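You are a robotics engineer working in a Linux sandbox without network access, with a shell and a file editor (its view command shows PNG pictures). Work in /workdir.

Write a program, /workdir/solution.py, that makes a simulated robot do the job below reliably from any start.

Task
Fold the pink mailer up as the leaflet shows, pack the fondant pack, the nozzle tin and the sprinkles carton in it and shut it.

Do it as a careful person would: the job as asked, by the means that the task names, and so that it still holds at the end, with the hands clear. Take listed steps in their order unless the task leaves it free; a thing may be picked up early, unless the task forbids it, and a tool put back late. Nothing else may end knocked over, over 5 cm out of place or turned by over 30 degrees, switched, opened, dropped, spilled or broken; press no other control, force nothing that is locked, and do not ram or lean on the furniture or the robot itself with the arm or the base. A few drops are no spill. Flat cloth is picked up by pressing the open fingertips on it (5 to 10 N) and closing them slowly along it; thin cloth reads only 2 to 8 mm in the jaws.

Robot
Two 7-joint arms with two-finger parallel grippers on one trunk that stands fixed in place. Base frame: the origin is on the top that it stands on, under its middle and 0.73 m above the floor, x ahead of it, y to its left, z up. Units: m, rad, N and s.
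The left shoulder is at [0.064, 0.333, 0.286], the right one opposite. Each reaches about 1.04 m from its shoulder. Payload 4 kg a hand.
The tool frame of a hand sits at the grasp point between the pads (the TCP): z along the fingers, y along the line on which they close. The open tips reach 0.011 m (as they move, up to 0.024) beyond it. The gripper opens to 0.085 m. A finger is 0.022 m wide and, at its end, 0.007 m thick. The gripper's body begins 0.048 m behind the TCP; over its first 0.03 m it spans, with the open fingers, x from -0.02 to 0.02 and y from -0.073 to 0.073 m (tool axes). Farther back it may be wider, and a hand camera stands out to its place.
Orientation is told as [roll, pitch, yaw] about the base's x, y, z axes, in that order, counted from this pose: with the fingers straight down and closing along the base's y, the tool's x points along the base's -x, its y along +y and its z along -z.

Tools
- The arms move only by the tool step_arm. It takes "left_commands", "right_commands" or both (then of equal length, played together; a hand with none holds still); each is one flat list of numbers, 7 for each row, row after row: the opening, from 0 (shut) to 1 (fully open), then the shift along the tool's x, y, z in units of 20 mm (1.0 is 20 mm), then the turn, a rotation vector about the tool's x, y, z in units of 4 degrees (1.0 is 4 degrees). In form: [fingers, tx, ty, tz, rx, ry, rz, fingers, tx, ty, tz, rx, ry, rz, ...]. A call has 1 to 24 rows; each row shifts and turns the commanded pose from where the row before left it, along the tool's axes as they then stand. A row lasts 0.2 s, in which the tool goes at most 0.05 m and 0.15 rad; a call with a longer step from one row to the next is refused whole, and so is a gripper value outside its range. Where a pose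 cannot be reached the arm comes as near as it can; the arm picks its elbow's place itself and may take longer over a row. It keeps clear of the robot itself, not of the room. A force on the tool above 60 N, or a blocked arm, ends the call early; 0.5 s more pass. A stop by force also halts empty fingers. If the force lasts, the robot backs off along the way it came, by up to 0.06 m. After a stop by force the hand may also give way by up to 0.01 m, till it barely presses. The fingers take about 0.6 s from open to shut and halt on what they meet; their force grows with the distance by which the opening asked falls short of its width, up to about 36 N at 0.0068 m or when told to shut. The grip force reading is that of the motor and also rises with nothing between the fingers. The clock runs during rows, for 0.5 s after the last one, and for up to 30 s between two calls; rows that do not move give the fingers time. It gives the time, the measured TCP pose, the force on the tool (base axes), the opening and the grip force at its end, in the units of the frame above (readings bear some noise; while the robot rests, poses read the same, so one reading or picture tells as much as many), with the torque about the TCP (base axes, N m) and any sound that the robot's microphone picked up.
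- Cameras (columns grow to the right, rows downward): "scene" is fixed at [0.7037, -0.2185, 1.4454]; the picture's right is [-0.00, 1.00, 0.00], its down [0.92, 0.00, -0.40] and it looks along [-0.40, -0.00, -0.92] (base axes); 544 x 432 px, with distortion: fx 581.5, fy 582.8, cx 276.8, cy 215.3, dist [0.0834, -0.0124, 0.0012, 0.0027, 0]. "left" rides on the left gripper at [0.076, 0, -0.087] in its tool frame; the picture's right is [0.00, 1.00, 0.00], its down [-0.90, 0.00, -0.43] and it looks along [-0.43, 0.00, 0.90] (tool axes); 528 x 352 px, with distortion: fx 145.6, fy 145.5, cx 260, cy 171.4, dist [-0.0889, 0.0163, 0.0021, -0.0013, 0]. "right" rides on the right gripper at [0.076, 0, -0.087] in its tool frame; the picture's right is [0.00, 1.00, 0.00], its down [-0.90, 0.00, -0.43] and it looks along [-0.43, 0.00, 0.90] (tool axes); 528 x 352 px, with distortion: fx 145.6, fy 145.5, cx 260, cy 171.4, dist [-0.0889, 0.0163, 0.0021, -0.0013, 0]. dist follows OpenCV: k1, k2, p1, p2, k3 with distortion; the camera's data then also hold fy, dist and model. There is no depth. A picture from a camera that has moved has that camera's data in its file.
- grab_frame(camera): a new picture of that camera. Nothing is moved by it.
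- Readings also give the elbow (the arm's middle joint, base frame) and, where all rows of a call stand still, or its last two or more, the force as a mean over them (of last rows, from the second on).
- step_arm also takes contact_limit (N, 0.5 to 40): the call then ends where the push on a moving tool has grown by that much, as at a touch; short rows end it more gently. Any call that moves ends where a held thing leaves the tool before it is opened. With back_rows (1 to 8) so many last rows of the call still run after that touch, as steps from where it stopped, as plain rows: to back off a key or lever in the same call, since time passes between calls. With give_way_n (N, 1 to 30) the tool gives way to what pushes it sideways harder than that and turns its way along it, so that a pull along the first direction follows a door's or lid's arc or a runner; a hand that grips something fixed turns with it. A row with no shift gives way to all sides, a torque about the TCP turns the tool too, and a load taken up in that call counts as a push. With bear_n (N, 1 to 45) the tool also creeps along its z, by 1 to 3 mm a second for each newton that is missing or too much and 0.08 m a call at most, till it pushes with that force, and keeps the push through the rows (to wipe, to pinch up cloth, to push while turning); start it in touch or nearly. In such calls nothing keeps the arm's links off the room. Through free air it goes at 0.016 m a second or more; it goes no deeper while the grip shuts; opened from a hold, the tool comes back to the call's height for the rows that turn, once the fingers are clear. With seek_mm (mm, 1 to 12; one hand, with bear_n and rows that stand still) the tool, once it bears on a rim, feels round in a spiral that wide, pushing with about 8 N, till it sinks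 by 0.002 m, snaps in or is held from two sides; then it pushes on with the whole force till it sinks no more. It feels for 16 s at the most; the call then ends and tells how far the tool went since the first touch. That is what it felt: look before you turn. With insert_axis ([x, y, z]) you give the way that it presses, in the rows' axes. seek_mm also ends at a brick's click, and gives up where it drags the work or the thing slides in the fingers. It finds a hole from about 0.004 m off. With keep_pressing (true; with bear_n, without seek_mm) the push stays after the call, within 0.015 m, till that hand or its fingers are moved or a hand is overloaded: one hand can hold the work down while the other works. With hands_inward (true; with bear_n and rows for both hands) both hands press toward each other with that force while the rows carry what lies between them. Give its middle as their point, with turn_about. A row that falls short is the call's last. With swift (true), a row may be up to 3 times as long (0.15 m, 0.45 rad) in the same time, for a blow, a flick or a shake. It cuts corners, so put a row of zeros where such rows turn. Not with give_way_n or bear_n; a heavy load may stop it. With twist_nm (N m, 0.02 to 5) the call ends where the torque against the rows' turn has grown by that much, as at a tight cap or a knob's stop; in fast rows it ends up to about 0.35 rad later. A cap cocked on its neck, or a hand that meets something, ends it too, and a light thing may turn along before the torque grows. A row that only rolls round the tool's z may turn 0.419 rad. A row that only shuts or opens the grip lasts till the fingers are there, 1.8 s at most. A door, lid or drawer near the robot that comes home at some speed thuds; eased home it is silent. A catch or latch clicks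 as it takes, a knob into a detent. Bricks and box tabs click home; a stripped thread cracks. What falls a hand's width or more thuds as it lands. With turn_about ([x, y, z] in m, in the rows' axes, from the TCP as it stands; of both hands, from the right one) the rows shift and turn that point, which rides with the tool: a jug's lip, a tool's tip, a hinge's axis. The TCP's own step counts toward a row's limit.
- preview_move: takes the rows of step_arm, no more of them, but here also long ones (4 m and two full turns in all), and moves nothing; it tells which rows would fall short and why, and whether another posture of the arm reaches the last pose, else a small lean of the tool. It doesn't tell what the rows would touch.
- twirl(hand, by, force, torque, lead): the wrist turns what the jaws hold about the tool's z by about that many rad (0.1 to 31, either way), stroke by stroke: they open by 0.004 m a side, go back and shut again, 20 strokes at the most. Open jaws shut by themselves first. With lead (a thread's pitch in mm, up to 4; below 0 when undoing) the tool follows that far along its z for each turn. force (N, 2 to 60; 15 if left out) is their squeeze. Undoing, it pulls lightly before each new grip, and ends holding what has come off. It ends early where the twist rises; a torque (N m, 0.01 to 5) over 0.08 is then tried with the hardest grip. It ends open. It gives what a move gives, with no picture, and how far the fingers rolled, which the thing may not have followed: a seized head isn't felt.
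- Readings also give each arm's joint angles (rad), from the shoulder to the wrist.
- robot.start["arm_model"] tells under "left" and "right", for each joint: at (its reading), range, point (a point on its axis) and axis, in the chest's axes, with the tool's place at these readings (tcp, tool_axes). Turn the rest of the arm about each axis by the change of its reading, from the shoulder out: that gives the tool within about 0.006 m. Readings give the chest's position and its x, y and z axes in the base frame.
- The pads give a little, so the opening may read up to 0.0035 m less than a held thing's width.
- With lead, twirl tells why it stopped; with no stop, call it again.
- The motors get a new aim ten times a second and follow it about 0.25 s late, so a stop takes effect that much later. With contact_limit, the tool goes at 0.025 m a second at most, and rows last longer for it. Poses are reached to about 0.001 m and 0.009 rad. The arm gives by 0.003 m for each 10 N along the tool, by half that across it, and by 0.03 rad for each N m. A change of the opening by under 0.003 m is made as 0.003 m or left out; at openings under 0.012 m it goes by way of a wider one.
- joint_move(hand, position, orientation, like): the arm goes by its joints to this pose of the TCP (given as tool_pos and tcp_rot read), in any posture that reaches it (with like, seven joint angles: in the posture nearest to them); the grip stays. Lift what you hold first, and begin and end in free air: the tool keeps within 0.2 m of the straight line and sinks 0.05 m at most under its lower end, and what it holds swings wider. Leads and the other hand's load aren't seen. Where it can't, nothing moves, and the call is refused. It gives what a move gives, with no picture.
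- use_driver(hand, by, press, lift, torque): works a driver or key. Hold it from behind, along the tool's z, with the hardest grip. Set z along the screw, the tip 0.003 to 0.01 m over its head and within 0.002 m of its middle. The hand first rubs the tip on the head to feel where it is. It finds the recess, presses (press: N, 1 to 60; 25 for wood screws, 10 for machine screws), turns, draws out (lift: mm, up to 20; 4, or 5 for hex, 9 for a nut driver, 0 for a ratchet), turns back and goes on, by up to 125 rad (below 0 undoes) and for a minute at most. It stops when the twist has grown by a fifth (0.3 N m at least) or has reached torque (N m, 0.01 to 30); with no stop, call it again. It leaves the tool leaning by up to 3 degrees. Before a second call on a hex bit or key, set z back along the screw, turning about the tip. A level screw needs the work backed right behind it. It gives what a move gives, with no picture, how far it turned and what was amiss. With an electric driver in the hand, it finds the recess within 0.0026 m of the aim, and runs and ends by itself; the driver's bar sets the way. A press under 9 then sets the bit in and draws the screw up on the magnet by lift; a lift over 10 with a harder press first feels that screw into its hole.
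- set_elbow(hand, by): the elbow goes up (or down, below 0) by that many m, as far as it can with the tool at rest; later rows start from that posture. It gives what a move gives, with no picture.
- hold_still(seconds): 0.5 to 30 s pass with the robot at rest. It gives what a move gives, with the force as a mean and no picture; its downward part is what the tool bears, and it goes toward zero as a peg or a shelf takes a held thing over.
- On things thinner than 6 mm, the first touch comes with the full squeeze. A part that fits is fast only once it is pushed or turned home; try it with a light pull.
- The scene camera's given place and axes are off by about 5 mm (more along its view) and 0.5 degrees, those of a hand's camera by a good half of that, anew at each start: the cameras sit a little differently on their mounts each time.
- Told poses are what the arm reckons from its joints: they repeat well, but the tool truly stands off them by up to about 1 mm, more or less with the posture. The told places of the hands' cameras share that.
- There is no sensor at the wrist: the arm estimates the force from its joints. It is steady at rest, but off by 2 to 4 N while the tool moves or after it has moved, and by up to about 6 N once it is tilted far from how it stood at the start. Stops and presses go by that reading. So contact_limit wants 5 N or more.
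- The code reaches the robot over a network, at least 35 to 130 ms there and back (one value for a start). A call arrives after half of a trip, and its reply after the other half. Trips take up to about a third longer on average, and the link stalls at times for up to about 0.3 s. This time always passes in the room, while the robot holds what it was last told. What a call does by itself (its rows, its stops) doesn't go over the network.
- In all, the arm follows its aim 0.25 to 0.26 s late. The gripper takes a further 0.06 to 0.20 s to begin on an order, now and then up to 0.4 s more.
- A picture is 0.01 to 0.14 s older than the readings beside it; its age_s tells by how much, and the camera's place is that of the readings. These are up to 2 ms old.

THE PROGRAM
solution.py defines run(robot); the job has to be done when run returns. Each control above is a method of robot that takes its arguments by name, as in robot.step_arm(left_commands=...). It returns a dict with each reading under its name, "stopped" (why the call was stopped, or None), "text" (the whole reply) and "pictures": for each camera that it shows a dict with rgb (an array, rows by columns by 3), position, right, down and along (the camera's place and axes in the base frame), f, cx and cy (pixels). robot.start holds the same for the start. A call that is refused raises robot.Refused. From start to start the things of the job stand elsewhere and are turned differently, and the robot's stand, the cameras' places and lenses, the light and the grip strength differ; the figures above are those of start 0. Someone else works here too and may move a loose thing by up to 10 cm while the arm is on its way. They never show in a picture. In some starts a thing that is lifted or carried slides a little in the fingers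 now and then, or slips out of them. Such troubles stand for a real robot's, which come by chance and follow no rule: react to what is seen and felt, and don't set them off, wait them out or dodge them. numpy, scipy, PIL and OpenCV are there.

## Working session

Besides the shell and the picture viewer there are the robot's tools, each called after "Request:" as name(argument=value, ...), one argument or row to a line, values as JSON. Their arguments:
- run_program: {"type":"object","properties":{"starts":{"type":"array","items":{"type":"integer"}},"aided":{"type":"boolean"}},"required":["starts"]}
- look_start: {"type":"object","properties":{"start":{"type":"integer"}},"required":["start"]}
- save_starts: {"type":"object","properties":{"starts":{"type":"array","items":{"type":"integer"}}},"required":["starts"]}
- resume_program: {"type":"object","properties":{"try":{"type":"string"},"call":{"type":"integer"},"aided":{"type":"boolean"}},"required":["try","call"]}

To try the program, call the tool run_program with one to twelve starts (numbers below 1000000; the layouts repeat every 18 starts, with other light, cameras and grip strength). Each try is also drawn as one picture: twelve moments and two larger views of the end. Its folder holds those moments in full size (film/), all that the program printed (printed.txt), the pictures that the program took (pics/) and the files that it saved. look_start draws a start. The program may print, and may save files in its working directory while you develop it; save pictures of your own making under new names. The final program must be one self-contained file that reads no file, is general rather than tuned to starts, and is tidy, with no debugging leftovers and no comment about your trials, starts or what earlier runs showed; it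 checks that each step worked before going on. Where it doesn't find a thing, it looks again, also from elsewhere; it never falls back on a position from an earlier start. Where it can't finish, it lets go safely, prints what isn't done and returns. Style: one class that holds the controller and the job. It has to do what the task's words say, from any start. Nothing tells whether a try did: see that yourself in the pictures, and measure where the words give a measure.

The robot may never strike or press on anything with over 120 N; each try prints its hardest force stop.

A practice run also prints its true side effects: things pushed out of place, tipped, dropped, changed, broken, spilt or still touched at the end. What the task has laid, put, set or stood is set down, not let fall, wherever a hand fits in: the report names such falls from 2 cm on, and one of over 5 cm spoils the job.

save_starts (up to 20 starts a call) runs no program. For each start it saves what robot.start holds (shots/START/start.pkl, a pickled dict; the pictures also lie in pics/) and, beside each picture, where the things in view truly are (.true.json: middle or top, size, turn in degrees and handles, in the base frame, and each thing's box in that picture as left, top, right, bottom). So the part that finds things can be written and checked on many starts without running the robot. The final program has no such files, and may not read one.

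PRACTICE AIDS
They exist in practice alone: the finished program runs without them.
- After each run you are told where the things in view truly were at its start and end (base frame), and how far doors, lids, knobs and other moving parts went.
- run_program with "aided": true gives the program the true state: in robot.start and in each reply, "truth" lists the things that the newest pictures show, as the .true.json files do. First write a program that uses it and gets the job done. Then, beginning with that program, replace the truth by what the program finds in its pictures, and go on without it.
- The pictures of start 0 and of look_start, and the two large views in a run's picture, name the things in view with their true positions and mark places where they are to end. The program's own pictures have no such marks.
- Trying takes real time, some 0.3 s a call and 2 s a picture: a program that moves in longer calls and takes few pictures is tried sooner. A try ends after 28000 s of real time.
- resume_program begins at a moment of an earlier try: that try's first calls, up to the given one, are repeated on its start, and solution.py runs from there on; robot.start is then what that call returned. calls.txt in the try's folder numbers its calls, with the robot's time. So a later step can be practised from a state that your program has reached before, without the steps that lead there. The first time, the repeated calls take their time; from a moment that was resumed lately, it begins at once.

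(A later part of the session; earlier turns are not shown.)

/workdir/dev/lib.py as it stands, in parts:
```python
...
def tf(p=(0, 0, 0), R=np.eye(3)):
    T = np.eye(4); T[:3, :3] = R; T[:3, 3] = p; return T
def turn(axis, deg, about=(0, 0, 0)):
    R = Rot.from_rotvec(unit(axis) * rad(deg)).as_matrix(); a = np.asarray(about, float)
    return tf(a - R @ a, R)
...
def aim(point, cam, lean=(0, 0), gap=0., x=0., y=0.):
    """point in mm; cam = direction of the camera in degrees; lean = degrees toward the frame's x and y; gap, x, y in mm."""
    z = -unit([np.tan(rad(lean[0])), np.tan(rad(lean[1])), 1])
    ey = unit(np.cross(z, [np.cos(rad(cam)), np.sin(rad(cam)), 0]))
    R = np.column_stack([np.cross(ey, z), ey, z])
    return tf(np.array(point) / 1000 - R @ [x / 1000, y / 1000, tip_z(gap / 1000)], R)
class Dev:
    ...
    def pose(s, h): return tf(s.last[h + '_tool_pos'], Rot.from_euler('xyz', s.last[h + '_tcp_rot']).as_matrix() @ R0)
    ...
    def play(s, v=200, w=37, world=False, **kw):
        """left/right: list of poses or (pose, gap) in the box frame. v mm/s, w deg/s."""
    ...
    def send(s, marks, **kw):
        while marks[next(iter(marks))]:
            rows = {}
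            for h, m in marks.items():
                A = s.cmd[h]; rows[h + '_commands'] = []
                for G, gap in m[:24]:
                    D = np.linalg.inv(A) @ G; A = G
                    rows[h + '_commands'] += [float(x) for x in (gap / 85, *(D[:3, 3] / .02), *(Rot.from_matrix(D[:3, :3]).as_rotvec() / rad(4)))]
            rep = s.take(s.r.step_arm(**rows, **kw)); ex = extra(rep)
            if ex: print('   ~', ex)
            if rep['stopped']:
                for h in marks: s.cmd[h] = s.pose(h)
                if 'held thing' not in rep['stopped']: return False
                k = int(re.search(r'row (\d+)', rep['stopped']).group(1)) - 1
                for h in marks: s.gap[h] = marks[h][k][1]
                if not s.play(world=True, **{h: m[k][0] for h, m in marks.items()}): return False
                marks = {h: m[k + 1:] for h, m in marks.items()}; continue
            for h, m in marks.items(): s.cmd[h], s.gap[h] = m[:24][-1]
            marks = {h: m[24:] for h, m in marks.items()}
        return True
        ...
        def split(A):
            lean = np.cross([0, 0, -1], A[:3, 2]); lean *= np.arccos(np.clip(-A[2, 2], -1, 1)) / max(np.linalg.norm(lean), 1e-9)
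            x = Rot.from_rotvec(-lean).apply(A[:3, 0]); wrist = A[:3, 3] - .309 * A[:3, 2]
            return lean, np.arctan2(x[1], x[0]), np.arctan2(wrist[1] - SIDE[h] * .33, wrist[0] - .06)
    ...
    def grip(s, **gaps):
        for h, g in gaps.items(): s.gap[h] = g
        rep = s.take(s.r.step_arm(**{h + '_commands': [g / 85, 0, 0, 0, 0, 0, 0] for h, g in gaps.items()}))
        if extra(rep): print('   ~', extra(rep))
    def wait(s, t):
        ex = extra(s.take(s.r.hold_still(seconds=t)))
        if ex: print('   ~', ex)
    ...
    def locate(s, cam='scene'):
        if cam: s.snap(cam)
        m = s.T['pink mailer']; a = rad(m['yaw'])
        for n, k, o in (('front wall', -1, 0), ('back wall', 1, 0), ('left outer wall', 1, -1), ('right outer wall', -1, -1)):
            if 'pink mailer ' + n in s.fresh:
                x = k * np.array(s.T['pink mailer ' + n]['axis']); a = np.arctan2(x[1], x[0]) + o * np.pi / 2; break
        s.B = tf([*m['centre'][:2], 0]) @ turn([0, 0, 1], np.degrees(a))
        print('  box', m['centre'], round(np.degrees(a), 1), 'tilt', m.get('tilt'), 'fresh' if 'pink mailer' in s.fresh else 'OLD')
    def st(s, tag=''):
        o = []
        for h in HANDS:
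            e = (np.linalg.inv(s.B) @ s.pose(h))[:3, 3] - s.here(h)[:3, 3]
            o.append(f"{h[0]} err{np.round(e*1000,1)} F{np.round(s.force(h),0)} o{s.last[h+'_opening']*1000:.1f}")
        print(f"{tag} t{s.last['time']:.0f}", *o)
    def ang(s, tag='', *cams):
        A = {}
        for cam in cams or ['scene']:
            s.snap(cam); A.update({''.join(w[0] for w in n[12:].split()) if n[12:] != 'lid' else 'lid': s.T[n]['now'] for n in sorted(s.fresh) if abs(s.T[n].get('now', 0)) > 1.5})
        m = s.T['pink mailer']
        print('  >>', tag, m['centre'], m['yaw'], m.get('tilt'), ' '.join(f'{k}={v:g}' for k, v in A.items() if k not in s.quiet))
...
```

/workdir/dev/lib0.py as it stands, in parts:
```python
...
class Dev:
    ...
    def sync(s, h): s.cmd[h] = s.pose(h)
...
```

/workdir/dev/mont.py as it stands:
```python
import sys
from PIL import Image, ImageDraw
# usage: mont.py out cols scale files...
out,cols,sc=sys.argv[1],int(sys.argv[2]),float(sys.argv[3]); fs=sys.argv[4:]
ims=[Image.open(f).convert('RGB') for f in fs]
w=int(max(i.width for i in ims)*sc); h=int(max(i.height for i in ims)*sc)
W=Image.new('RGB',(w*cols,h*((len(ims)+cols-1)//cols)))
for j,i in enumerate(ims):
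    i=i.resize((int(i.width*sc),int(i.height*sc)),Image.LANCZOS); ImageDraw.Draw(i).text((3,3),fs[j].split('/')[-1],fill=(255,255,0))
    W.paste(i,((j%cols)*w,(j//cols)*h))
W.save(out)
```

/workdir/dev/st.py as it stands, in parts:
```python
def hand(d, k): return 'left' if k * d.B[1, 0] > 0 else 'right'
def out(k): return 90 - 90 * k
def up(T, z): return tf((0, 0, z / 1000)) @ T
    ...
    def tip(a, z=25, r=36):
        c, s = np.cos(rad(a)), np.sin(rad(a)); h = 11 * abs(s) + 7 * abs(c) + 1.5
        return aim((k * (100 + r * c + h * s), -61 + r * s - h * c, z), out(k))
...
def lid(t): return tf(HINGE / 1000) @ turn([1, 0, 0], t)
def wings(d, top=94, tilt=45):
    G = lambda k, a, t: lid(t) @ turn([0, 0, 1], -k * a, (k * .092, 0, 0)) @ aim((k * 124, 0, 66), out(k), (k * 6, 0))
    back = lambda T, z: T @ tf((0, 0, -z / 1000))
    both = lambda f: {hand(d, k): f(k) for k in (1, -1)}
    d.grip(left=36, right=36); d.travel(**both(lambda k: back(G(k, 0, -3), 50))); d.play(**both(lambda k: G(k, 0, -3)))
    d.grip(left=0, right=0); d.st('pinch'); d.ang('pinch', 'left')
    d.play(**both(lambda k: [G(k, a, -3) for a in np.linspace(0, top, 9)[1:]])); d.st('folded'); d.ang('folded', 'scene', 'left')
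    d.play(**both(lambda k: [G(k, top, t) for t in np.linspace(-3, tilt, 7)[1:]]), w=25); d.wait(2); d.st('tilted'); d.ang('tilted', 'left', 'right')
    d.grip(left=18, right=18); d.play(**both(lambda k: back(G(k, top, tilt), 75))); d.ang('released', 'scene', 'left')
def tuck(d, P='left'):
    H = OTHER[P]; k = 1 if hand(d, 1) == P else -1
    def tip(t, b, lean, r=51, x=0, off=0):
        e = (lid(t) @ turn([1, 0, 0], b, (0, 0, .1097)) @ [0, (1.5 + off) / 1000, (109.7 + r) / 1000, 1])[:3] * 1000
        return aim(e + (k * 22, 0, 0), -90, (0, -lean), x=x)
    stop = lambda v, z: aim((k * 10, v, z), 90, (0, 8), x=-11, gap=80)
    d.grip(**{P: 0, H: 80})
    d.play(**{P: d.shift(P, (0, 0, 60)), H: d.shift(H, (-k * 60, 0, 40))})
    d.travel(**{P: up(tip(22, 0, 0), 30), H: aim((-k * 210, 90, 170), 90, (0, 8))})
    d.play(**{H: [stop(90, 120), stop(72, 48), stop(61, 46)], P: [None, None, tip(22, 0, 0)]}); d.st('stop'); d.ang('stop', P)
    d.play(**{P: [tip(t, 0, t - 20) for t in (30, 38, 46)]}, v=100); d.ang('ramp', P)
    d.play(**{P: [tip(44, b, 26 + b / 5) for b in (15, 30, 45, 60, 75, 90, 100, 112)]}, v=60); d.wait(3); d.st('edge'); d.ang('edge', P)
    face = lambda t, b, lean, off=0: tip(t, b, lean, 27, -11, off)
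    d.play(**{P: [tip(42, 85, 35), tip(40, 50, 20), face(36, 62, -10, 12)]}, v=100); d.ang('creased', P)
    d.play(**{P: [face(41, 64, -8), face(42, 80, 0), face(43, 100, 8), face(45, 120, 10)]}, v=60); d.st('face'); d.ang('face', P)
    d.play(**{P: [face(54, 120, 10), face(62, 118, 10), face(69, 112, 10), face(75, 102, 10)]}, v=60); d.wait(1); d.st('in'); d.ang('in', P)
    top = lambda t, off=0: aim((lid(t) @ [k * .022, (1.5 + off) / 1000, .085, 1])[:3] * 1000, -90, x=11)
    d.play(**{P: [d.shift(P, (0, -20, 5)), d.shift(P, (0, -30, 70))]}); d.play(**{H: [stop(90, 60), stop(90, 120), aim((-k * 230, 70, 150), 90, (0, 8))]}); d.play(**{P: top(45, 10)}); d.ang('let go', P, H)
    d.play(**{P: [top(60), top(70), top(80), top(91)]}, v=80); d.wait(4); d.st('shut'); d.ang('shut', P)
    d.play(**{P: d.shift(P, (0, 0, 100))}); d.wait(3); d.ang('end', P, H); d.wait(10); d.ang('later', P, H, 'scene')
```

Request:
resume_program(
  try="032_start8",
  call=315,
  aided=true,
)

```text
start 8: the program ran to its end; ended at 456 s after 52 calls; force stops 3, the hardest at 82 N; side effects: none; picture: runs/033_start8/film.png
truly, at the start (base frame, m): pink mailer middle [0.166, -0.06, 0.002], turned 81.0 degrees; fondant pack middle [0.187, -0.383, 0.012], turned 0.0 degrees; pink mailer inside top [0.162, -0.059, 0.003], turned 81.0 degrees; nozzle tin middle [0.157, 0.322, 0.011], turned 93.0 degrees; sprinkles carton middle [0.091, 0.226, 0.013], turned 119.0 degrees; pink mailer right front ear middle [0.269, 0.049, 0.002], turned to -0.0 degrees (shut 90.0, open 0.0); pink mailer left front ear middle [0.228, -0.197, 0.002], turned to -0.0 degrees (shut 90.0, open 0.0); pink mailer right inner wall middle [0.198, 0.134, 0.002], turned to 0.0 degrees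 (shut 90.0, open 0.0); pink mailer right wall top middle [0.193, 0.103, 0.002], turned to 0.0 degrees (shut 90.0, open 0.0); pink mailer front wall middle [0.25, -0.074, 0.002], turned to 0.0 degrees (shut 90.0, open 0.0); pink mailer right outer wall middle [0.188, 0.071, 0.002], turned to -0.0 degrees (shut 90.0, open 0.0); pink mailer left outer wall middle [0.144, -0.191, 0.002], turned to -0.0 degrees (shut 90.0, open 0.0); pink mailer left wall top middle [0.139, -0.222, 0.002], turned to 0.0 degrees (shut 90.0, open 0.0); pink mailer left inner wall middle [0.134, -0.254, 0.002], turned to 0.0 degrees (shut 90.0, open 0.0); pink mailer right back ear middle [0.103, 0.077, 0.002], turned to 0.0 degrees (shut 90.0, open 0.0)
truly, at the end (base frame, m): pink mailer middle [0.318, -0.014, 0.058], turned 55.0 degrees; fondant pack middle [0.187, -0.383, 0.012], turned 0.0 degrees; pink mailer inside top [0.317, -0.013, 0.054], turned 55.0 degrees; nozzle tin middle [0.157, 0.322, 0.011], turned 93.0 degrees; sprinkles carton middle [0.091, 0.226, 0.013], turned 119.0 degrees; pink mailer front wall middle [0.294, 0.003, 0.114], turned to 91.3 degrees (shut 90.0, open 0.0); pink mailer left outer wall middle [0.235, -0.082, 0.058], turned to 89.7 degrees (shut 90.0, open 0.0); pink mailer left wall top middle [0.213, -0.063, 0.058], turned to 78.0 degrees (shut 90.0, open 0.0); pink mailer right inner wall middle [0.348, 0.083, 0.058], turned to 102.6 degrees (shut 90.0, open 0.0); pink mailer right outer wall middle [0.353, 0.088, 0.058], turned to 89.7 degrees (shut 90.0, open 0.0); pink mailer left lid wing middle [0.169, -0.038, 0.03], turned to 52.2 degrees (shut 90.0, open 0.0); pink mailer right lid wing middle [0.289, 0.134, 0.03], turned to 53.4 degrees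 (shut 90.0, open 0.0); pink mailer lid middle [0.227, 0.05, 0.014], turned to 12.6 degrees (shut 90.0, open 0.0); pink mailer tuck flap middle [0.162, 0.094, 0.031], turned to -0.1 degrees (shut 90.0, open 0.0); leaflet middle [-0.189, -0.359, 0.133], turned 100.0 degrees
truly, parts that move: pink mailer right front ear turns from 90 (shut) to 0 (open) degrees: -0 at the start, -0 to 89.5 on the way, 89.5 at the end; pink mailer left front ear turns from 90 (shut) to 0 (open) degrees: -0 at the start, -0 to 90.2 on the way, 89.5 at the end; pink mailer right inner wall turns from 90 (shut) to 0 (open) degrees: 0 at the start, 0 to 102.6 on the way, 102.6 at the end; pink mailer right wall top turns from 90 (shut) to 0 (open) degrees: 0 at the start, 0 to 77.1 on the way, 76.5 at the end; pink mailer front wall turns from 90 (shut) to 0 (open) degrees: 0 at the start, 0 to 91.3 on the way, 91.3 at the end; pink mailer right outer wall turns from 90 (shut) to 0 (open) degrees: -0 at the start, -0 to 89.7 on the way, 89.7 at the end; pink mailer left outer wall turns from 90 (shut) to 0 (open) degrees: -0 at the start, -0 to 90.5 on the way, 89.7 at the end; pink mailer left wall top turns from 90 (shut) to 0 (open) degrees: 0 at the start, 0 to 81.9 on the way, 78 at the end
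w=89.3 lwt=79 rwt=76.8
folded t388 l err[ 0.3  0.7 -0.3] F[ 0. -0. -0.] o3.1 r err[0.2 0.2 0.1] F[-3. -0. -2.] o3.1
  >> folded [0.283, 0.018, 0.003] 90.0 2 bw=89.3 llw=93.6 lwt=79 rlw=94.1 rwt=76.8
tilted t394 l err[0.2 0.2 0.1] F[-1. -0. -2.] o2.7 r err[ 0.1 -0.   0.7] F[-0.  0.  2.] o2.7
  >> tilted [0.28, 0.017, 0.002] 90.0 0 fw=90.3 llw=93.9 lwt=78.8 lid=43.6 rlw=93.9 rwt=76.6
  >> released [0.367, 0.017, 0.035] 90.0 15 fw=90.3 llw=83.8 lwt=78.8 lid=17.7 rlw=83.8 rwt=76.6
   ~ ['stopped in row 8 (left hand): the held thing left the tool; the commanded pose is now the measured one']
stop t410 l err[0.4 0.3 0.4] F[-1. -1.  0.] o0.0 r err[-0.  -0.4 -0.1] F[-1.  2.  0.] o79.9
  >> stop [0.322, -0.016, 0.065] 50.0 97 bw=90.4 fw=90.5 llw=53 lwt=78.7 lid=13 rlw=59.8 rwt=76.5
  >> ramp [0.322, -0.016, 0.065] 50.0 97 bw=90.3 fw=90.5 llw=53 lwt=78.7 lid=13
   ~ ['stopped in row 13 (left hand): the force on the tool passed its limit at 63 N (the readings are from after the stop); the commanded pose is now the measured one']
edge t419 l err[0. 0. 0.] F[-2. -2.  2.] o0.0 r err[-0.1  1.7  0. ] F[-1.  2.  1.] o79.9
  >> edge [0.307, -0.014, 0.058] 53.0 90 bw=90.3 fw=90.5 llw=52.2 lwt=78.3 lid=13.1 rwt=76.5
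  >> creased [0.306, -0.011, 0.058] 55.0 90 bw=90.2 fw=90.5 llw=52.2 lwt=78.2 lid=13.1 rlw=59.6 rwt=76.5
face t424 l err[ 0.3 -5.3  8. ] F[ 2. -7. 14.] o0.0 r err[-0.1  1.6  0.1] F[-1.  2.  1.] o79.9
  >> face [0.306, -0.012, 0.058] 55.0 90 bw=90.2 fw=90.5 llw=52.2 lwt=78.2 lid=13.1 rwt=76.5
   ~ ['stopped in row 5 (left hand): the force on the tool passed its limit at 62 N (the readings are from after the stop); the commanded pose is now the measured one']
in t427 l err[ 0.1 -0.3  0.2] F[-1. -1.  0.] o0.0 r err[-0.1  1.6  0. ] F[-1.  2.  1.] o79.9
  >> in [0.306, -0.011, 0.058] 56.0 90 bw=90.1 fw=91.2 llw=52.2 lwt=78.1 lid=12.5
  >> let go [0.306, -0.011, 0.058] 56.0 90 bw=90.1 fw=91.2 lwt=78.1 lid=12.5 rlw=54.5 rwt=76.5
   ~ ['stopped in row 6 (left hand): the force on the tool passed its limit at 82 N (the readings are from after the stop); the commanded pose is now the measured one']
shut t440 l err[0.1 0.5 0.1] F[ 0. -2.  1.] o0.0 r err[-0.3  1.5 -1.2] F[-1.  0.  0.] o79.9
  >> shut [0.318, -0.014, 0.058] 55.0 90 bw=90.2 fw=91.3 lwt=78 lid=12.5 rlw=53.4 rwt=76.5
  >> end [0.318, -0.014, 0.058] 55.0 90 bw=90.2 fw=91.3 llw=52.2 lwt=78 lid=12.6 rlw=53.4 rwt=76.5
  >> later [0.318, -0.014, 0.058] 55.0 90 bw=90.2 fw=91.3 llw=52.2 lwt=78 lid=12.6 rlw=53.4 rwt=76.5
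```

```bash
cd /workdir; head -4 runs/033_start8/printed.txt | cut -c1-200; ls runs/033_start8/pics | grep png | head -9; python3 dev/mont.py v/m.png 3 1.1 $(ls runs/033_start8/pics/*.png | head -8 | tail -6); sed -n 316,335p runs/033_start8/calls.txt
```

```text
  box [0.284, 0.017, 0.002] 90.0 tilt 0 fresh
pinch t384 l err[-0.1  0.1 -0.7] F[ 0. -0.  1.] o2.7 r err[-0.1 -0.1 -0.1] F[-0.  0.  1.] o2.7
  >> pinch [0.283, 0.017, 0.003] 90.0 2 bw=89.3 lwt=79 rwt=76.8
folded t388 l err[ 0.3  0.7 -0.3] F[ 0. -0. -0.] o3.1 r err[0.2 0.2 0.1] F[-3. -0. -2.] o3.1
370_right.png
371_scene.png
376_left.png
378_scene.png
379_left.png
382_left.png
383_right.png
386_scene.png
387_left.png
316 378.2 s grab_frame
317 379.5 s step_arm
318 381.5 s step_arm
319 382.5 s step_arm
320 383.7 s step_arm
321 383.9 s grab_frame
322 387.7 s step_arm
323 387.9 s grab_frame
324 388.0 s grab_frame
325 391.1 s step_arm
326 393.8 s hold_still
327 394.0 s grab_frame
328 394.2 s grab_frame
329 395.4 s step_arm
330 396.5 s step_arm
331 396.7 s grab_frame
332 396.8 s grab_frame
333 398.3 s step_arm
334 399.5 s step_arm
335 405.2 s step_arm
```

View /workdir/v/m.png

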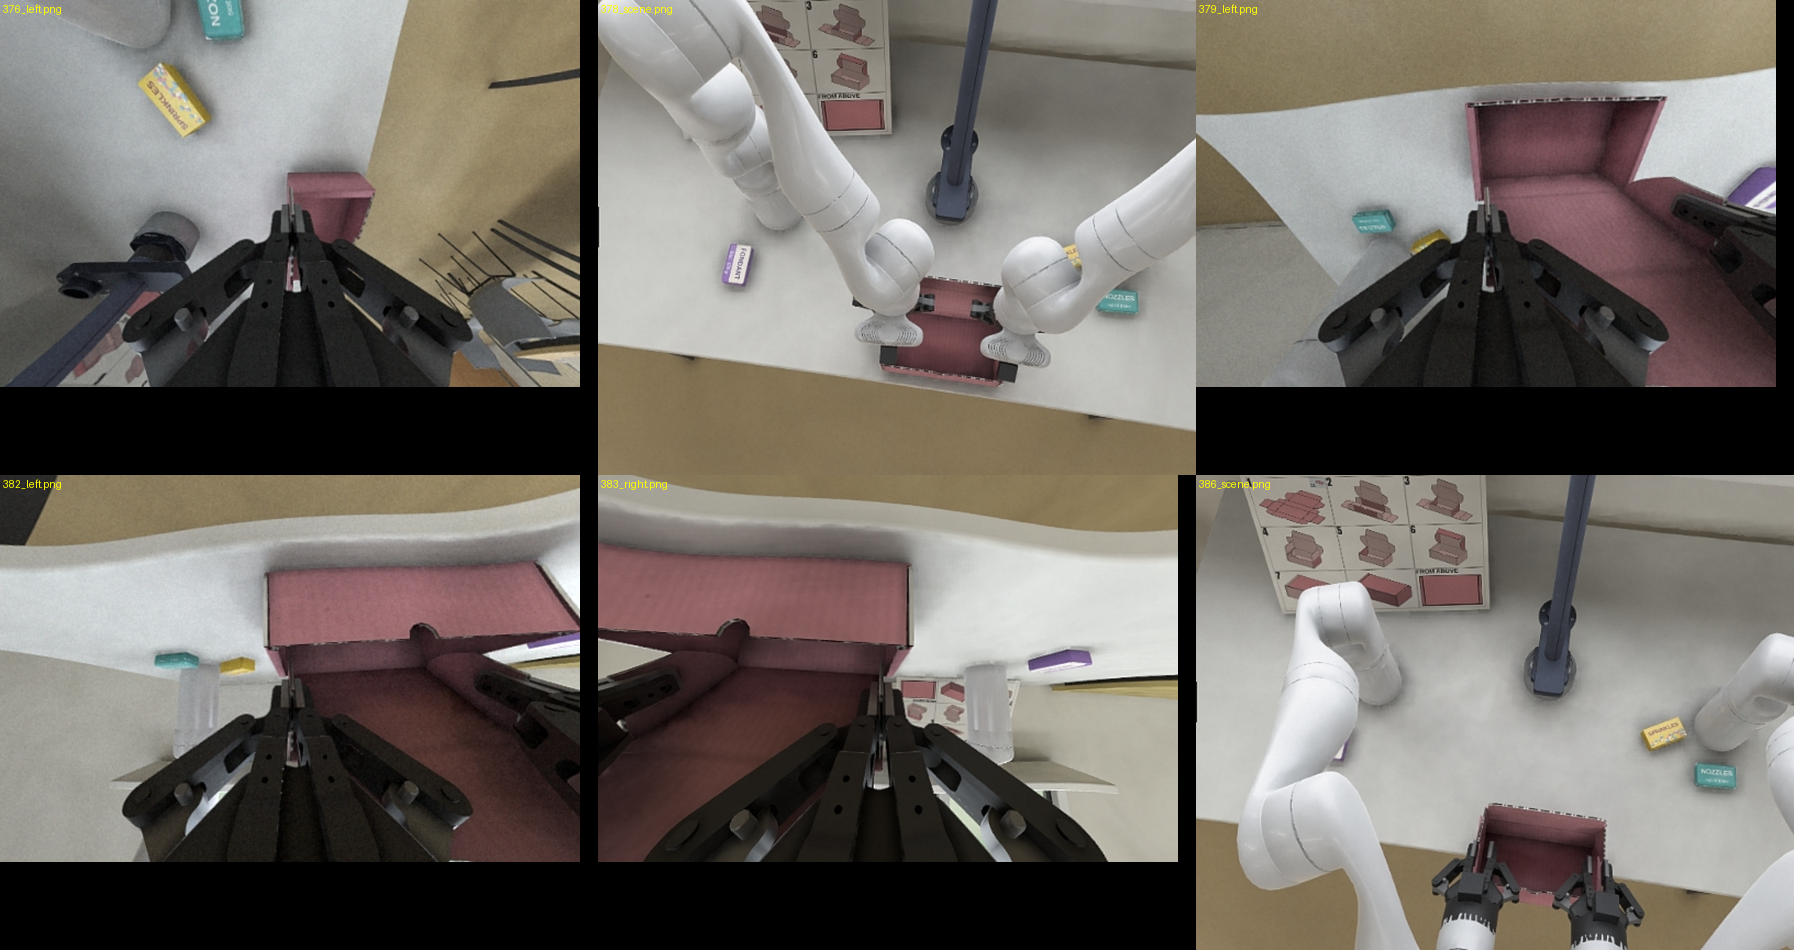

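```bash
cd /workdir; cat > dev/e30.py <<'E'
def run(robot):
    d = Dev(robot); d.B = tf((.284, .017, 0)) @ turn([0, 0, 1], 90); d.quiet = 'lbe lfe liw low rbe rfe riw row lwt rwt'.split()
    G = lambda k, a, t: lid(t) @ turn([0, 0, 1], -k * a, (k * .092, 0, 0)) @ aim((k * 124, 0, 66), out(k), (k * 6, 0))
    both = lambda f: {hand(d, k): f(k) for k in (1, -1)}
    d.gap = dict(left=0, right=0)
    d.play(**both(lambda k: G(k, 94, 53)), w=25); d.wait(3); d.st('more'); d.ang('more', 'left', 'right')
    d.grip(left=50, right=50); d.wait(1); d.ang('open', 'left', 'right')
    d.play(**both(lambda k: G(k, 94, 53) @ tf((0, 0, -.075)))); d.ang('released', 'scene', 'left', 'right')
    d.wait(5); d.ang('later', 'scene', 'left', 'right')
E
cat dev/lib.py dev/st.py dev/e30.py > solution.py
```

```text
(no output)
```

Request:
resume_program(
  try="033_start8",
  call=328,
  aided=true,
)

```text
start 8: the program ran to its end; ended at 410 s after 16 calls; force stops 0; side effects: none; picture: runs/034_start8/film.png
truly, at the start (base frame, m): pink mailer middle [0.166, -0.06, 0.002], turned 81.0 degrees; fondant pack middle [0.187, -0.383, 0.012], turned 0.0 degrees; pink mailer inside top [0.162, -0.059, 0.003], turned 81.0 degrees; nozzle tin middle [0.157, 0.322, 0.011], turned 93.0 degrees; sprinkles carton middle [0.091, 0.226, 0.013], turned 119.0 degrees; pink mailer right front ear middle [0.269, 0.049, 0.002], turned to -0.0 degrees (shut 90.0, open 0.0); pink mailer left front ear middle [0.228, -0.197, 0.002], turned to -0.0 degrees (shut 90.0, open 0.0); pink mailer right inner wall middle [0.198, 0.134, 0.002], turned to 0.0 degrees (shut 90.0, open 0.0); pink mailer right wall top middle [0.193, 0.103, 0.002], turned to 0.0 degrees (shut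 90.0, open 0.0); pink mailer front wall middle [0.25, -0.074, 0.002], turned to 0.0 degrees (shut 90.0, open 0.0); pink mailer right outer wall middle [0.188, 0.071, 0.002], turned to -0.0 degrees (shut 90.0, open 0.0); pink mailer left outer wall middle [0.144, -0.191, 0.002], turned to -0.0 degrees (shut 90.0, open 0.0); pink mailer left wall top middle [0.139, -0.222, 0.002], turned to 0.0 degrees (shut 90.0, open 0.0); pink mailer left inner wall middle [0.134, -0.254, 0.002], turned to 0.0 degrees (shut 90.0, open 0.0); pink mailer right back ear middle [0.103, 0.077, 0.002], turned to 0.0 degrees (shut 90.0, open 0.0)
truly, at the end (base frame, m): pink mailer middle [0.281, 0.02, 0.002], turned 90.0 degrees; fondant pack middle [0.187, -0.383, 0.012], turned 0.0 degrees; pink mailer inside top [0.277, 0.02, 0.003], turned 90.0 degrees; nozzle tin middle [0.157, 0.322, 0.011], turned 93.0 degrees; sprinkles carton middle [0.091, 0.226, 0.013], turned 119.0 degrees; pink mailer left lid wing middle [0.27, -0.076, 0.1], turned to 81.1 degrees (shut 90.0, open 0.0); pink mailer right lid wing middle [0.269, 0.115, 0.1], turned to 81.0 degrees (shut 90.0, open 0.0); pink mailer left wall top middle [0.281, -0.081, 0.06], turned to 78.8 degrees (shut 90.0, open 0.0); pink mailer right wall top middle [0.28, 0.12, 0.06], turned to 76.6 degrees (shut 90.0, open 0.0); pink mailer front wall middle [0.337, 0.02, 0.03], turned to 90.3 degrees (shut 90.0, open 0.0); pink mailer left inner wall middle [0.281, -0.077, 0.032], turned to 100.4 degrees (shut 90.0, open 0.0); pink mailer right inner wall middle [0.28, 0.116, 0.033], turned to 102.5 degrees (shut 90.0, open 0.0); pink mailer left outer wall middle [0.281, -0.084, 0.031], turned to 89.6 degrees (shut 90.0, open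 0.0); pink mailer tuck flap middle [0.287, 0.02, 0.18], turned to -0.0 degrees (shut 90.0, open 0.0); pink mailer right outer wall middle [0.28, 0.123, 0.031], turned to 89.7 degrees (shut 90.0, open 0.0); pink mailer lid middle [0.251, 0.019, 0.108], turned to 25.9 degrees (shut 90.0, open 0.0)
truly, parts that move: pink mailer right front ear turns from 90 (shut) to 0 (open) degrees: -0 at the start, -0 to 89.5 on the way, 89.5 at the end; pink mailer left front ear turns from 90 (shut) to 0 (open) degrees: -0 at the start, -0 to 89.5 on the way, 89.5 at the end; pink mailer right inner wall turns from 90 (shut) to 0 (open) degrees: 0 at the start, 0 to 102.5 on the way, 102.5 at the end; pink mailer right wall top turns from 90 (shut) to 0 (open) degrees: 0 at the start, 0 to 76.8 on the way, 76.6 at the end; pink mailer front wall turns from 90 (shut) to 0 (open) degrees: 0 at the start, 0 to 90.3 on the way, 90.3 at the end; pink mailer right outer wall turns from 90 (shut) to 0 (open) degrees: -0 at the start, -0 to 89.7 on the way, 89.7 at the end; pink mailer left outer wall turns from 90 (shut) to 0 (open) degrees: -0 at the start, -0 to 89.6 on the way, 89.6 at the end; pink mailer left wall top turns from 90 (shut) to 0 (open) degrees: 0 at the start, 0 to 79 on the way, 78.8 at the end
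more t399 l err[-0.3 -0.2  0.3] F[ 0.  1. -0.] o2.7 r err[-0.3 -0.4  0.9] F[-1. -2.  4.] o2.7
  >> more [0.28, 0.017, 0.002] 90.0 0 llw=93.8 lid=51.5 rlw=94.1
  >> open [0.281, 0.02, 0.002] 90.0 0 fw=90.3 llw=81.1 rlw=81
  >> released [0.281, 0.02, 0.002] 90.0 0 fw=90.3 llw=81.1 rlw=81 lid=25.9
  >> later [0.281, 0.02, 0.002] 90.0 0 fw=90.3 llw=81.1 lid=25.9 rlw=81
```

```bash
cd /workdir
python3 - <<'E'
s=open('dev/st.py').read()
s=s.replace("def wings(d, top=94, tilt=45)","def wings(d, top=94, tilt=53)").replace("d.grip(left=18, right=18); d.play(**both(lambda k: back(G(k, top, tilt), 75)))","d.grip(left=50, right=50); d.play(**both(lambda k: back(G(k, top, tilt), 75)))")
s=s.replace("up(tip(22, 0, 0), 30)","up(tip(14, 0, -6), 30)").replace("P: [None, None, tip(22, 0, 0)]","P: [None, None, tip(14, 0, -6)]").replace("for t in (30, 38, 46)]","for t in (22, 30, 38, 46)]")
s=s.replace("[tip(42, 85, 35), tip(40, 50, 20), face(36, 62, -10, 12)]","[tip(40, 85, 35), tip(32, 50, 20), tip(26, 45, 10), face(26, 62, -10, 14)]")
s=s.replace("[face(41, 64, -8), face(42, 80, 0), face(43, 100, 8), face(45, 120, 10)]","[face(31, 64, -8), face(36, 80, 0), face(41, 100, 8), face(45, 120, 10)]")
open('dev/st.py','w').write(s)
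E
cat > dev/e31.py <<'E'
def run(robot):
    d = Dev(robot); d.locate('scene'); d.quiet = 'lbe lfe liw low rbe rfe riw row lwt rwt'.split()
    tuck(d)
E
cat dev/lib.py dev/st.py dev/e31.py > solution.py; tail -1 runs/034_start8/calls.txt
```

```text
344 410.1 s grab_frame
```

Request:
resume_program(
  try="034_start8",
  call=344,
  aided=true,
)

```text
start 8: the program ran to its end; ended at 470 s after 34 calls; force stops 0; side effects: kit box flap is still touched; picture: runs/035_start8/film.png
truly, at the start (base frame, m): pink mailer middle [0.166, -0.06, 0.002], turned 81.0 degrees; fondant pack middle [0.187, -0.383, 0.012], turned 0.0 degrees; pink mailer inside top [0.162, -0.059, 0.003], turned 81.0 degrees; nozzle tin middle [0.157, 0.322, 0.011], turned 93.0 degrees; sprinkles carton middle [0.091, 0.226, 0.013], turned 119.0 degrees; pink mailer right front ear middle [0.269, 0.049, 0.002], turned to -0.0 degrees (shut 90.0, open 0.0); pink mailer left front ear middle [0.228, -0.197, 0.002], turned to -0.0 degrees (shut 90.0, open 0.0); pink mailer right inner wall middle [0.198, 0.134, 0.002], turned to 0.0 degrees (shut 90.0, open 0.0); pink mailer right wall top middle [0.193, 0.103, 0.002], turned to 0.0 degrees (shut 90.0, open 0.0); pink mailer front wall middle [0.25, -0.074, 0.002], turned to 0.0 degrees (shut 90.0, open 0.0); pink mailer right outer wall middle [0.188, 0.071, 0.002], turned to -0.0 degrees (shut 90.0, open 0.0); pink mailer left outer wall middle [0.144, -0.191, 0.002], turned to -0.0 degrees (shut 90.0, open 0.0); pink mailer left wall top middle [0.139, -0.222, 0.002], turned to 0.0 degrees (shut 90.0, open 0.0); pink mailer left inner wall middle [0.134, -0.254, 0.002], turned to 0.0 degrees (shut 90.0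, open 0.0); pink mailer right back ear middle [0.103, 0.077, 0.002], turned to 0.0 degrees (shut 90.0, open 0.0)
truly, at the end (base frame, m): pink mailer middle [0.272, 0.021, 0.005], turned 92.0 degrees; fondant pack middle [0.187, -0.383, 0.012], turned 0.0 degrees; pink mailer inside top [0.268, 0.021, 0.006], turned 92.0 degrees; nozzle tin middle [0.157, 0.322, 0.011], turned 93.0 degrees; sprinkles carton middle [0.091, 0.226, 0.013], turned 119.0 degrees; pink mailer tuck flap middle [0.263, 0.021, 0.179], turned to 41.1 degrees (shut 90.0, open 0.0); pink mailer lid middle [0.227, 0.019, 0.112], turned to 18.9 degrees (shut 90.0, open 0.0); pink mailer right lid wing middle [0.242, 0.119, 0.108], turned to 70.2 degrees (shut 90.0, open 0.0); pink mailer left lid wing middle [0.25, -0.08, 0.108], turned to 68.6 degrees (shut 90.0, open 0.0); pink mailer right wall top middle [0.264, 0.121, 0.064], turned to 76.4 degrees (shut 90.0, open 0.0); pink mailer front wall middle [0.326, 0.023, 0.038], turned to 90.3 degrees (shut 90.0, open 0.0); pink mailer left wall top middle [0.273, -0.079, 0.064], turned to 78.7 degrees (shut 90.0, open 0.0); pink mailer right inner wall middle [0.266, 0.117, 0.036], turned to 102.7 degrees (shut 90.0, open 0.0); pink mailer right outer wall middle [0.266, 0.124, 0.034], turned to 89.7 degrees (shut 90.0, open 0.0); pink mailer back wall middle [0.214, 0.018, 0.031], turned to 90.3 degrees (shut 90.0, open 0.0); pink mailer left inner wall middle [0.274, -0.075, 0.036], turned to 100.5 degrees (shut 90.0, open 0.0)
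truly, parts that move: pink mailer right front ear turns from 90 (shut) to 0 (open) degrees: -0 at the start, -0 to -0 on the way, -0 at the end; pink mailer left front ear turns from 90 (shut) to 0 (open) degrees: -0 at the start, -0 to 89.5 on the way, 89.5 at the end; pink mailer right inner wall turns from 90 (shut) to 0 (open) degrees: 0 at the start, 0 to 102.7 on the way, 102.7 at the end; pink mailer right wall top turns from 90 (shut) to 0 (open) degrees: 0 at the start, 0 to 77.8 on the way, 76.4 at the end; pink mailer front wall turns from 90 (shut) to 0 (open) degrees: 0 at the start, 0 to 90.3 on the way, 90.3 at the end; pink mailer right outer wall turns from 90 (shut) to 0 (open) degrees: -0 at the start, -0 to 89.7 on the way, 89.7 at the end; pink mailer left outer wall turns from 90 (shut) to 0 (open) degrees: -0 at the start, -0 to 89.6 on the way, 89.6 at the end; pink mailer left wall top turns from 90 (shut) to 0 (open) degrees: 0 at the start, 0 to 78.8 on the way, 78.7 at the end
  box [0.281, 0.02, 0.002] 90.0 tilt 0 fresh
   ~ ['right hand out of reach, approached as far as the arm can: row 8 (row 8: the arm would meet the other arm; short by 0.037 m and 0.0 rad)']
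stop t422 l err[ 0.1 -0.5 30.6] F[-1. -1.  1.] o0.0 r err[-0.4 20.5 37.4] F[-2.  0. -0.] o79.9
  >> stop [0.281, 0.02, 0.002] 90.0 0 bw=91.3 llw=81.1 lid=25.9 rlw=81
  >> ramp [0.281, 0.02, 0.002] 90.0 0 bw=91.3 llw=81.1 lid=25.9 rlw=81
edge t432 l err[ 0.   0.5 30.9] F[-1.  1. -2.] o0.0 r err[-0.4 20.4 37.3] F[-2.  0. -0.] o79.9
  >> edge [0.281, 0.02, 0.002] 90.0 0 bw=91.3 fw=90.3 llw=81.1 lid=25.9 rlw=81
  >> creased [0.281, 0.02, 0.002] 90.0 0 bw=91.3 llw=81.1 lid=25.9 rlw=81
face t437 l err[-0.3 -1.  32.2] F[-1. -1.  4.] o0.0 r err[-0.4 20.4 37.3] F[-2.  0. -0.] o79.9
  >> face [0.274, 0.021, 0.002] 92.0 0 bw=91.1 fw=90.3 llw=81.5 lid=27.2 rlw=81.6 tf=82.1
in t441 l err[-0.5 -0.7 30.3] F[-1.  1.  0.] o0.0 r err[-0.4 20.4 37.3] F[-2.  0. -0.] o79.9
  >> in [0.273, 0.021, 0.002] 92.0 0 bw=91 fw=90.3 llw=81 lid=26 rlw=80.9 tf=44.8
  >> let go [0.269, 0.021, 0.021] 92.0 20 bw=91 fw=90.3 llw=81 lid=25.9 rlw=80.9 tf=44.2
shut t453 l err[ 0.  -0.1 31. ] F[-2. -0.  1.] o0.0 r err[-0.4 19.5 36.6] F[-0.  1.  0.] o79.9
  >> shut [0.271, 0.021, 0.013] 92.0 12 bw=90.8 fw=90.3 llw=80.9 lid=25.8 rlw=80.8 tf=43.6
  >> end [0.272, 0.021, 0.006] 92.0 5 bw=90.6 fw=90.3 llw=71.1 lid=19.8 rlw=72.5 tf=41.1
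  >> later [0.272, 0.021, 0.005] 92.0 4 bw=90.3 fw=90.3 llw=68.6 lid=18.9 rlw=70.2 tf=41.1
```

```bash
cd /workdir
python3 - <<'E'
s=open('dev/lib.py').read()
s=s.replace("""            if rep['stopped']:
                for h in marks: s.cmd[h] = s.pose(h)
""","""            if 'out of reach' in rep['text']:
                for h in marks: s.cmd[h] = s.pose(h)
                raise RuntimeError('short')
            if rep['stopped']:
                for h in marks: s.cmd[h] = s.pose(h)
""")
open('dev/lib.py','w').write(s)
s=open('dev/st.py').read()
s=s.replace("stop = lambda v, z: aim((k * 10, v, z), 90, (0, 8), x=-11, gap=80)","stop = lambda v, z: aim((k * 15, v, z), 90, (-k * 20, 8), x=-11, gap=70)").replace("d.grip(**{P: 0, H: 80})","d.grip(**{P: 0, H: 70})")
s=s.replace("[stop(90, 120), stop(72, 48), stop(61, 46)]","[stop(90, 120), stop(72, 42), stop(60, 40)]")
s=s.replace("face(26, 62, -10, 14)]","face(26, 62, -4, 14)]").replace("face(31, 64, -8)","face(31, 64, -4)")
open('dev/st.py','w').write(s)
E
cat dev/lib.py dev/st.py dev/e31.py > solution.py
```

```text
(no output)
```

Request:
resume_program(
  try="034_start8",
  call=344,
  aided=true,
)

```text
start 8: the program ran to its end; ended at 471 s after 34 calls; force stops 0; side effects: none; picture: runs/036_start8/film.png
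truly, at the start (base frame, m): pink mailer middle [0.166, -0.06, 0.002], turned 81.0 degrees; fondant pack middle [0.187, -0.383, 0.012], turned 0.0 degrees; pink mailer inside top [0.162, -0.059, 0.003], turned 81.0 degrees; nozzle tin middle [0.157, 0.322, 0.011], turned 93.0 degrees; sprinkles carton middle [0.091, 0.226, 0.013], turned 119.0 degrees; pink mailer right front ear middle [0.269, 0.049, 0.002], turned to -0.0 degrees (shut 90.0, open 0.0); pink mailer left front ear middle [0.228, -0.197, 0.002], turned to -0.0 degrees (shut 90.0, open 0.0); pink mailer right inner wall middle [0.198, 0.134, 0.002], turned to 0.0 degrees (shut 90.0, open 0.0); pink mailer right wall top middle [0.193, 0.103, 0.002], turned to 0.0 degrees (shut 90.0, open 0.0); pink mailer front wall middle [0.25, -0.074, 0.002], turned to 0.0 degrees (shut 90.0, open 0.0); pink mailer right outer wall middle [0.188, 0.071, 0.002], turned to -0.0 degrees (shut 90.0, open 0.0); pink mailer left outer wall middle [0.144, -0.191, 0.002], turned to -0.0 degrees (shut 90.0, open 0.0); pink mailer left wall top middle [0.139, -0.222, 0.002], turned to 0.0 degrees (shut 90.0, open 0.0); pink mailer left inner wall middle [0.134, -0.254, 0.002], turned to 0.0 degrees (shut 90.0, open 0.0); pink mailer right back ear middle [0.103, 0.077, 0.002], turned to 0.0 degrees (shut 90.0, open 0.0)
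truly, at the end (base frame, m): pink mailer middle [0.262, 0.019, 0.002], turned 91.0 degrees; fondant pack middle [0.187, -0.383, 0.012], turned 0.0 degrees; pink mailer inside top [0.258, 0.019, 0.003], turned 91.0 degrees; nozzle tin middle [0.157, 0.322, 0.011], turned 93.0 degrees; sprinkles carton middle [0.091, 0.226, 0.013], turned 119.0 degrees; pink mailer tuck flap middle [0.259, 0.019, 0.181], turned to 24.5 degrees (shut 90.0, open 0.0); pink mailer lid middle [0.223, 0.018, 0.111], turned to 20.8 degrees (shut 90.0, open 0.0); pink mailer right lid wing middle [0.24, 0.118, 0.105], turned to 71.1 degrees (shut 90.0, open 0.0); pink mailer right wall top middle [0.26, 0.119, 0.06], turned to 76.9 degrees (shut 90.0, open 0.0); pink mailer left lid wing middle [0.243, -0.081, 0.105], turned to 69.9 degrees (shut 90.0, open 0.0); pink mailer front wall middle [0.318, 0.02, 0.03], turned to 90.3 degrees (shut 90.0, open 0.0); pink mailer right inner wall middle [0.26, 0.116, 0.033], turned to 102.2 degrees (shut 90.0, open 0.0); pink mailer right outer wall middle [0.26, 0.123, 0.031], turned to 89.6 degrees (shut 90.0, open 0.0); pink mailer left wall top middle [0.263, -0.081, 0.06], turned to 78.8 degrees (shut 90.0, open 0.0); pink mailer back wall middle [0.205, 0.018, 0.031], turned to 88.9 degrees (shut 90.0, open 0.0); pink mailer left inner wall middle [0.263, -0.077, 0.032], turned to 100.4 degrees (shut 90.0, open 0.0)
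truly, parts that move: pink mailer right front ear turns from 90 (shut) to 0 (open) degrees: -0 at the start, -0 to -0 on the way, -0 at the end; pink mailer left front ear turns from 90 (shut) to 0 (open) degrees: -0 at the start, -0 to -0 on the way, -0 at the end; pink mailer right inner wall turns from 90 (shut) to 0 (open) degrees: 0 at the start, 0 to 102.5 on the way, 102.2 at the end; pink mailer right wall top turns from 90 (shut) to 0 (open) degrees: 0 at the start, 0 to 78.2 on the way, 76.9 at the end; pink mailer front wall turns from 90 (shut) to 0 (open) degrees: 0 at the start, 0 to 90.3 on the way, 90.3 at the end; pink mailer right outer wall turns from 90 (shut) to 0 (open) degrees: -0 at the start, -0 to 89.7 on the way, 89.6 at the end; pink mailer left outer wall turns from 90 (shut) to 0 (open) degrees: -0 at the start, -0 to 89.6 on the way, 89.6 at the end; pink mailer left wall top turns from 90 (shut) to 0 (open) degrees: 0 at the start, 0 to 78.8 on the way, 78.8 at the end
  box [0.281, 0.02, 0.002] 90.0 tilt 0 fresh
stop t424 l err[0.8 0.8 0.5] F[-1. -1.  0.] o0.0 r err[-0.6  0.6 -0.9] F[-2.  1. -0.] o70.0
  >> stop [0.281, 0.02, 0.002] 90.0 0 bw=91.3 fw=90.3 llw=81.1 lid=25.9 rlw=81
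  >> ramp [0.281, 0.02, 0.006] 90.0 4 bw=91.3 fw=90.3 llw=81.6 lid=27.3 rlw=81.6 tf=44.1
edge t433 l err[0.3 0.1 0.8] F[-1. -1. -1.] o0.0 r err[-0.4 -0.1 -1. ] F[-2.  1. -0.] o70.0
  >> edge [0.28, 0.02, 0.002] 90.0 0 bw=91.2 fw=90.3 llw=81.1 lid=26 rlw=80.9 tf=23.4
  >> creased [0.28, 0.02, 0.003] 91.0 1 bw=91.1 fw=90.3 llw=73.3 lid=20.4 rlw=74.3 tf=18
face t438 l err[ 0.1  0.1 -0. ] F[-1. -0.  1.] o0.0 r err[-0.4 -0.2 -1. ] F[-2.  1.  0.] o70.0
  >> face [0.279, 0.02, 0.002] 91.0 0 bw=91 fw=90.3 llw=72.8 lid=20.3 rlw=73.8 tf=23.9
in t442 l err[-0.1 -1.1  2. ] F[-1. -3.  4.] o0.0 r err[-0.4  0.2 -1. ] F[-2.  3.  0.] o70.0
  >> in [0.279, 0.02, 0.002] 91.0 0 bw=90.7 fw=90.3 llw=73.1 lid=21.1 rlw=74.2 tf=53
  >> let go [0.278, 0.02, 0.018] 91.0 17 bw=90.6 fw=90.3 llw=72.5 lid=20.6 rlw=73.5 tf=25.9
shut t454 l err[-1.9 -2.4  7.8] F[-0. -3. 18.] o0.0 r err[ 0.  -0.6 -0.6] F[-1.  0.  0.] o70.0
  >> shut [0.272, 0.017, 0.008] 90.0 7 bw=89 fw=90.3 llw=77.8 lid=25.5 rlw=78.5 tf=45.5
  >> end [0.262, 0.019, 0.002] 91.0 0 bw=88.9 fw=90.3 llw=69.9 lid=20.8 rlw=71.1 tf=24.5
  >> later [0.262, 0.019, 0.002] 91.0 0 bw=88.9 fw=90.3 llw=69.9 lid=20.8 rlw=71.1 tf=24.5
```

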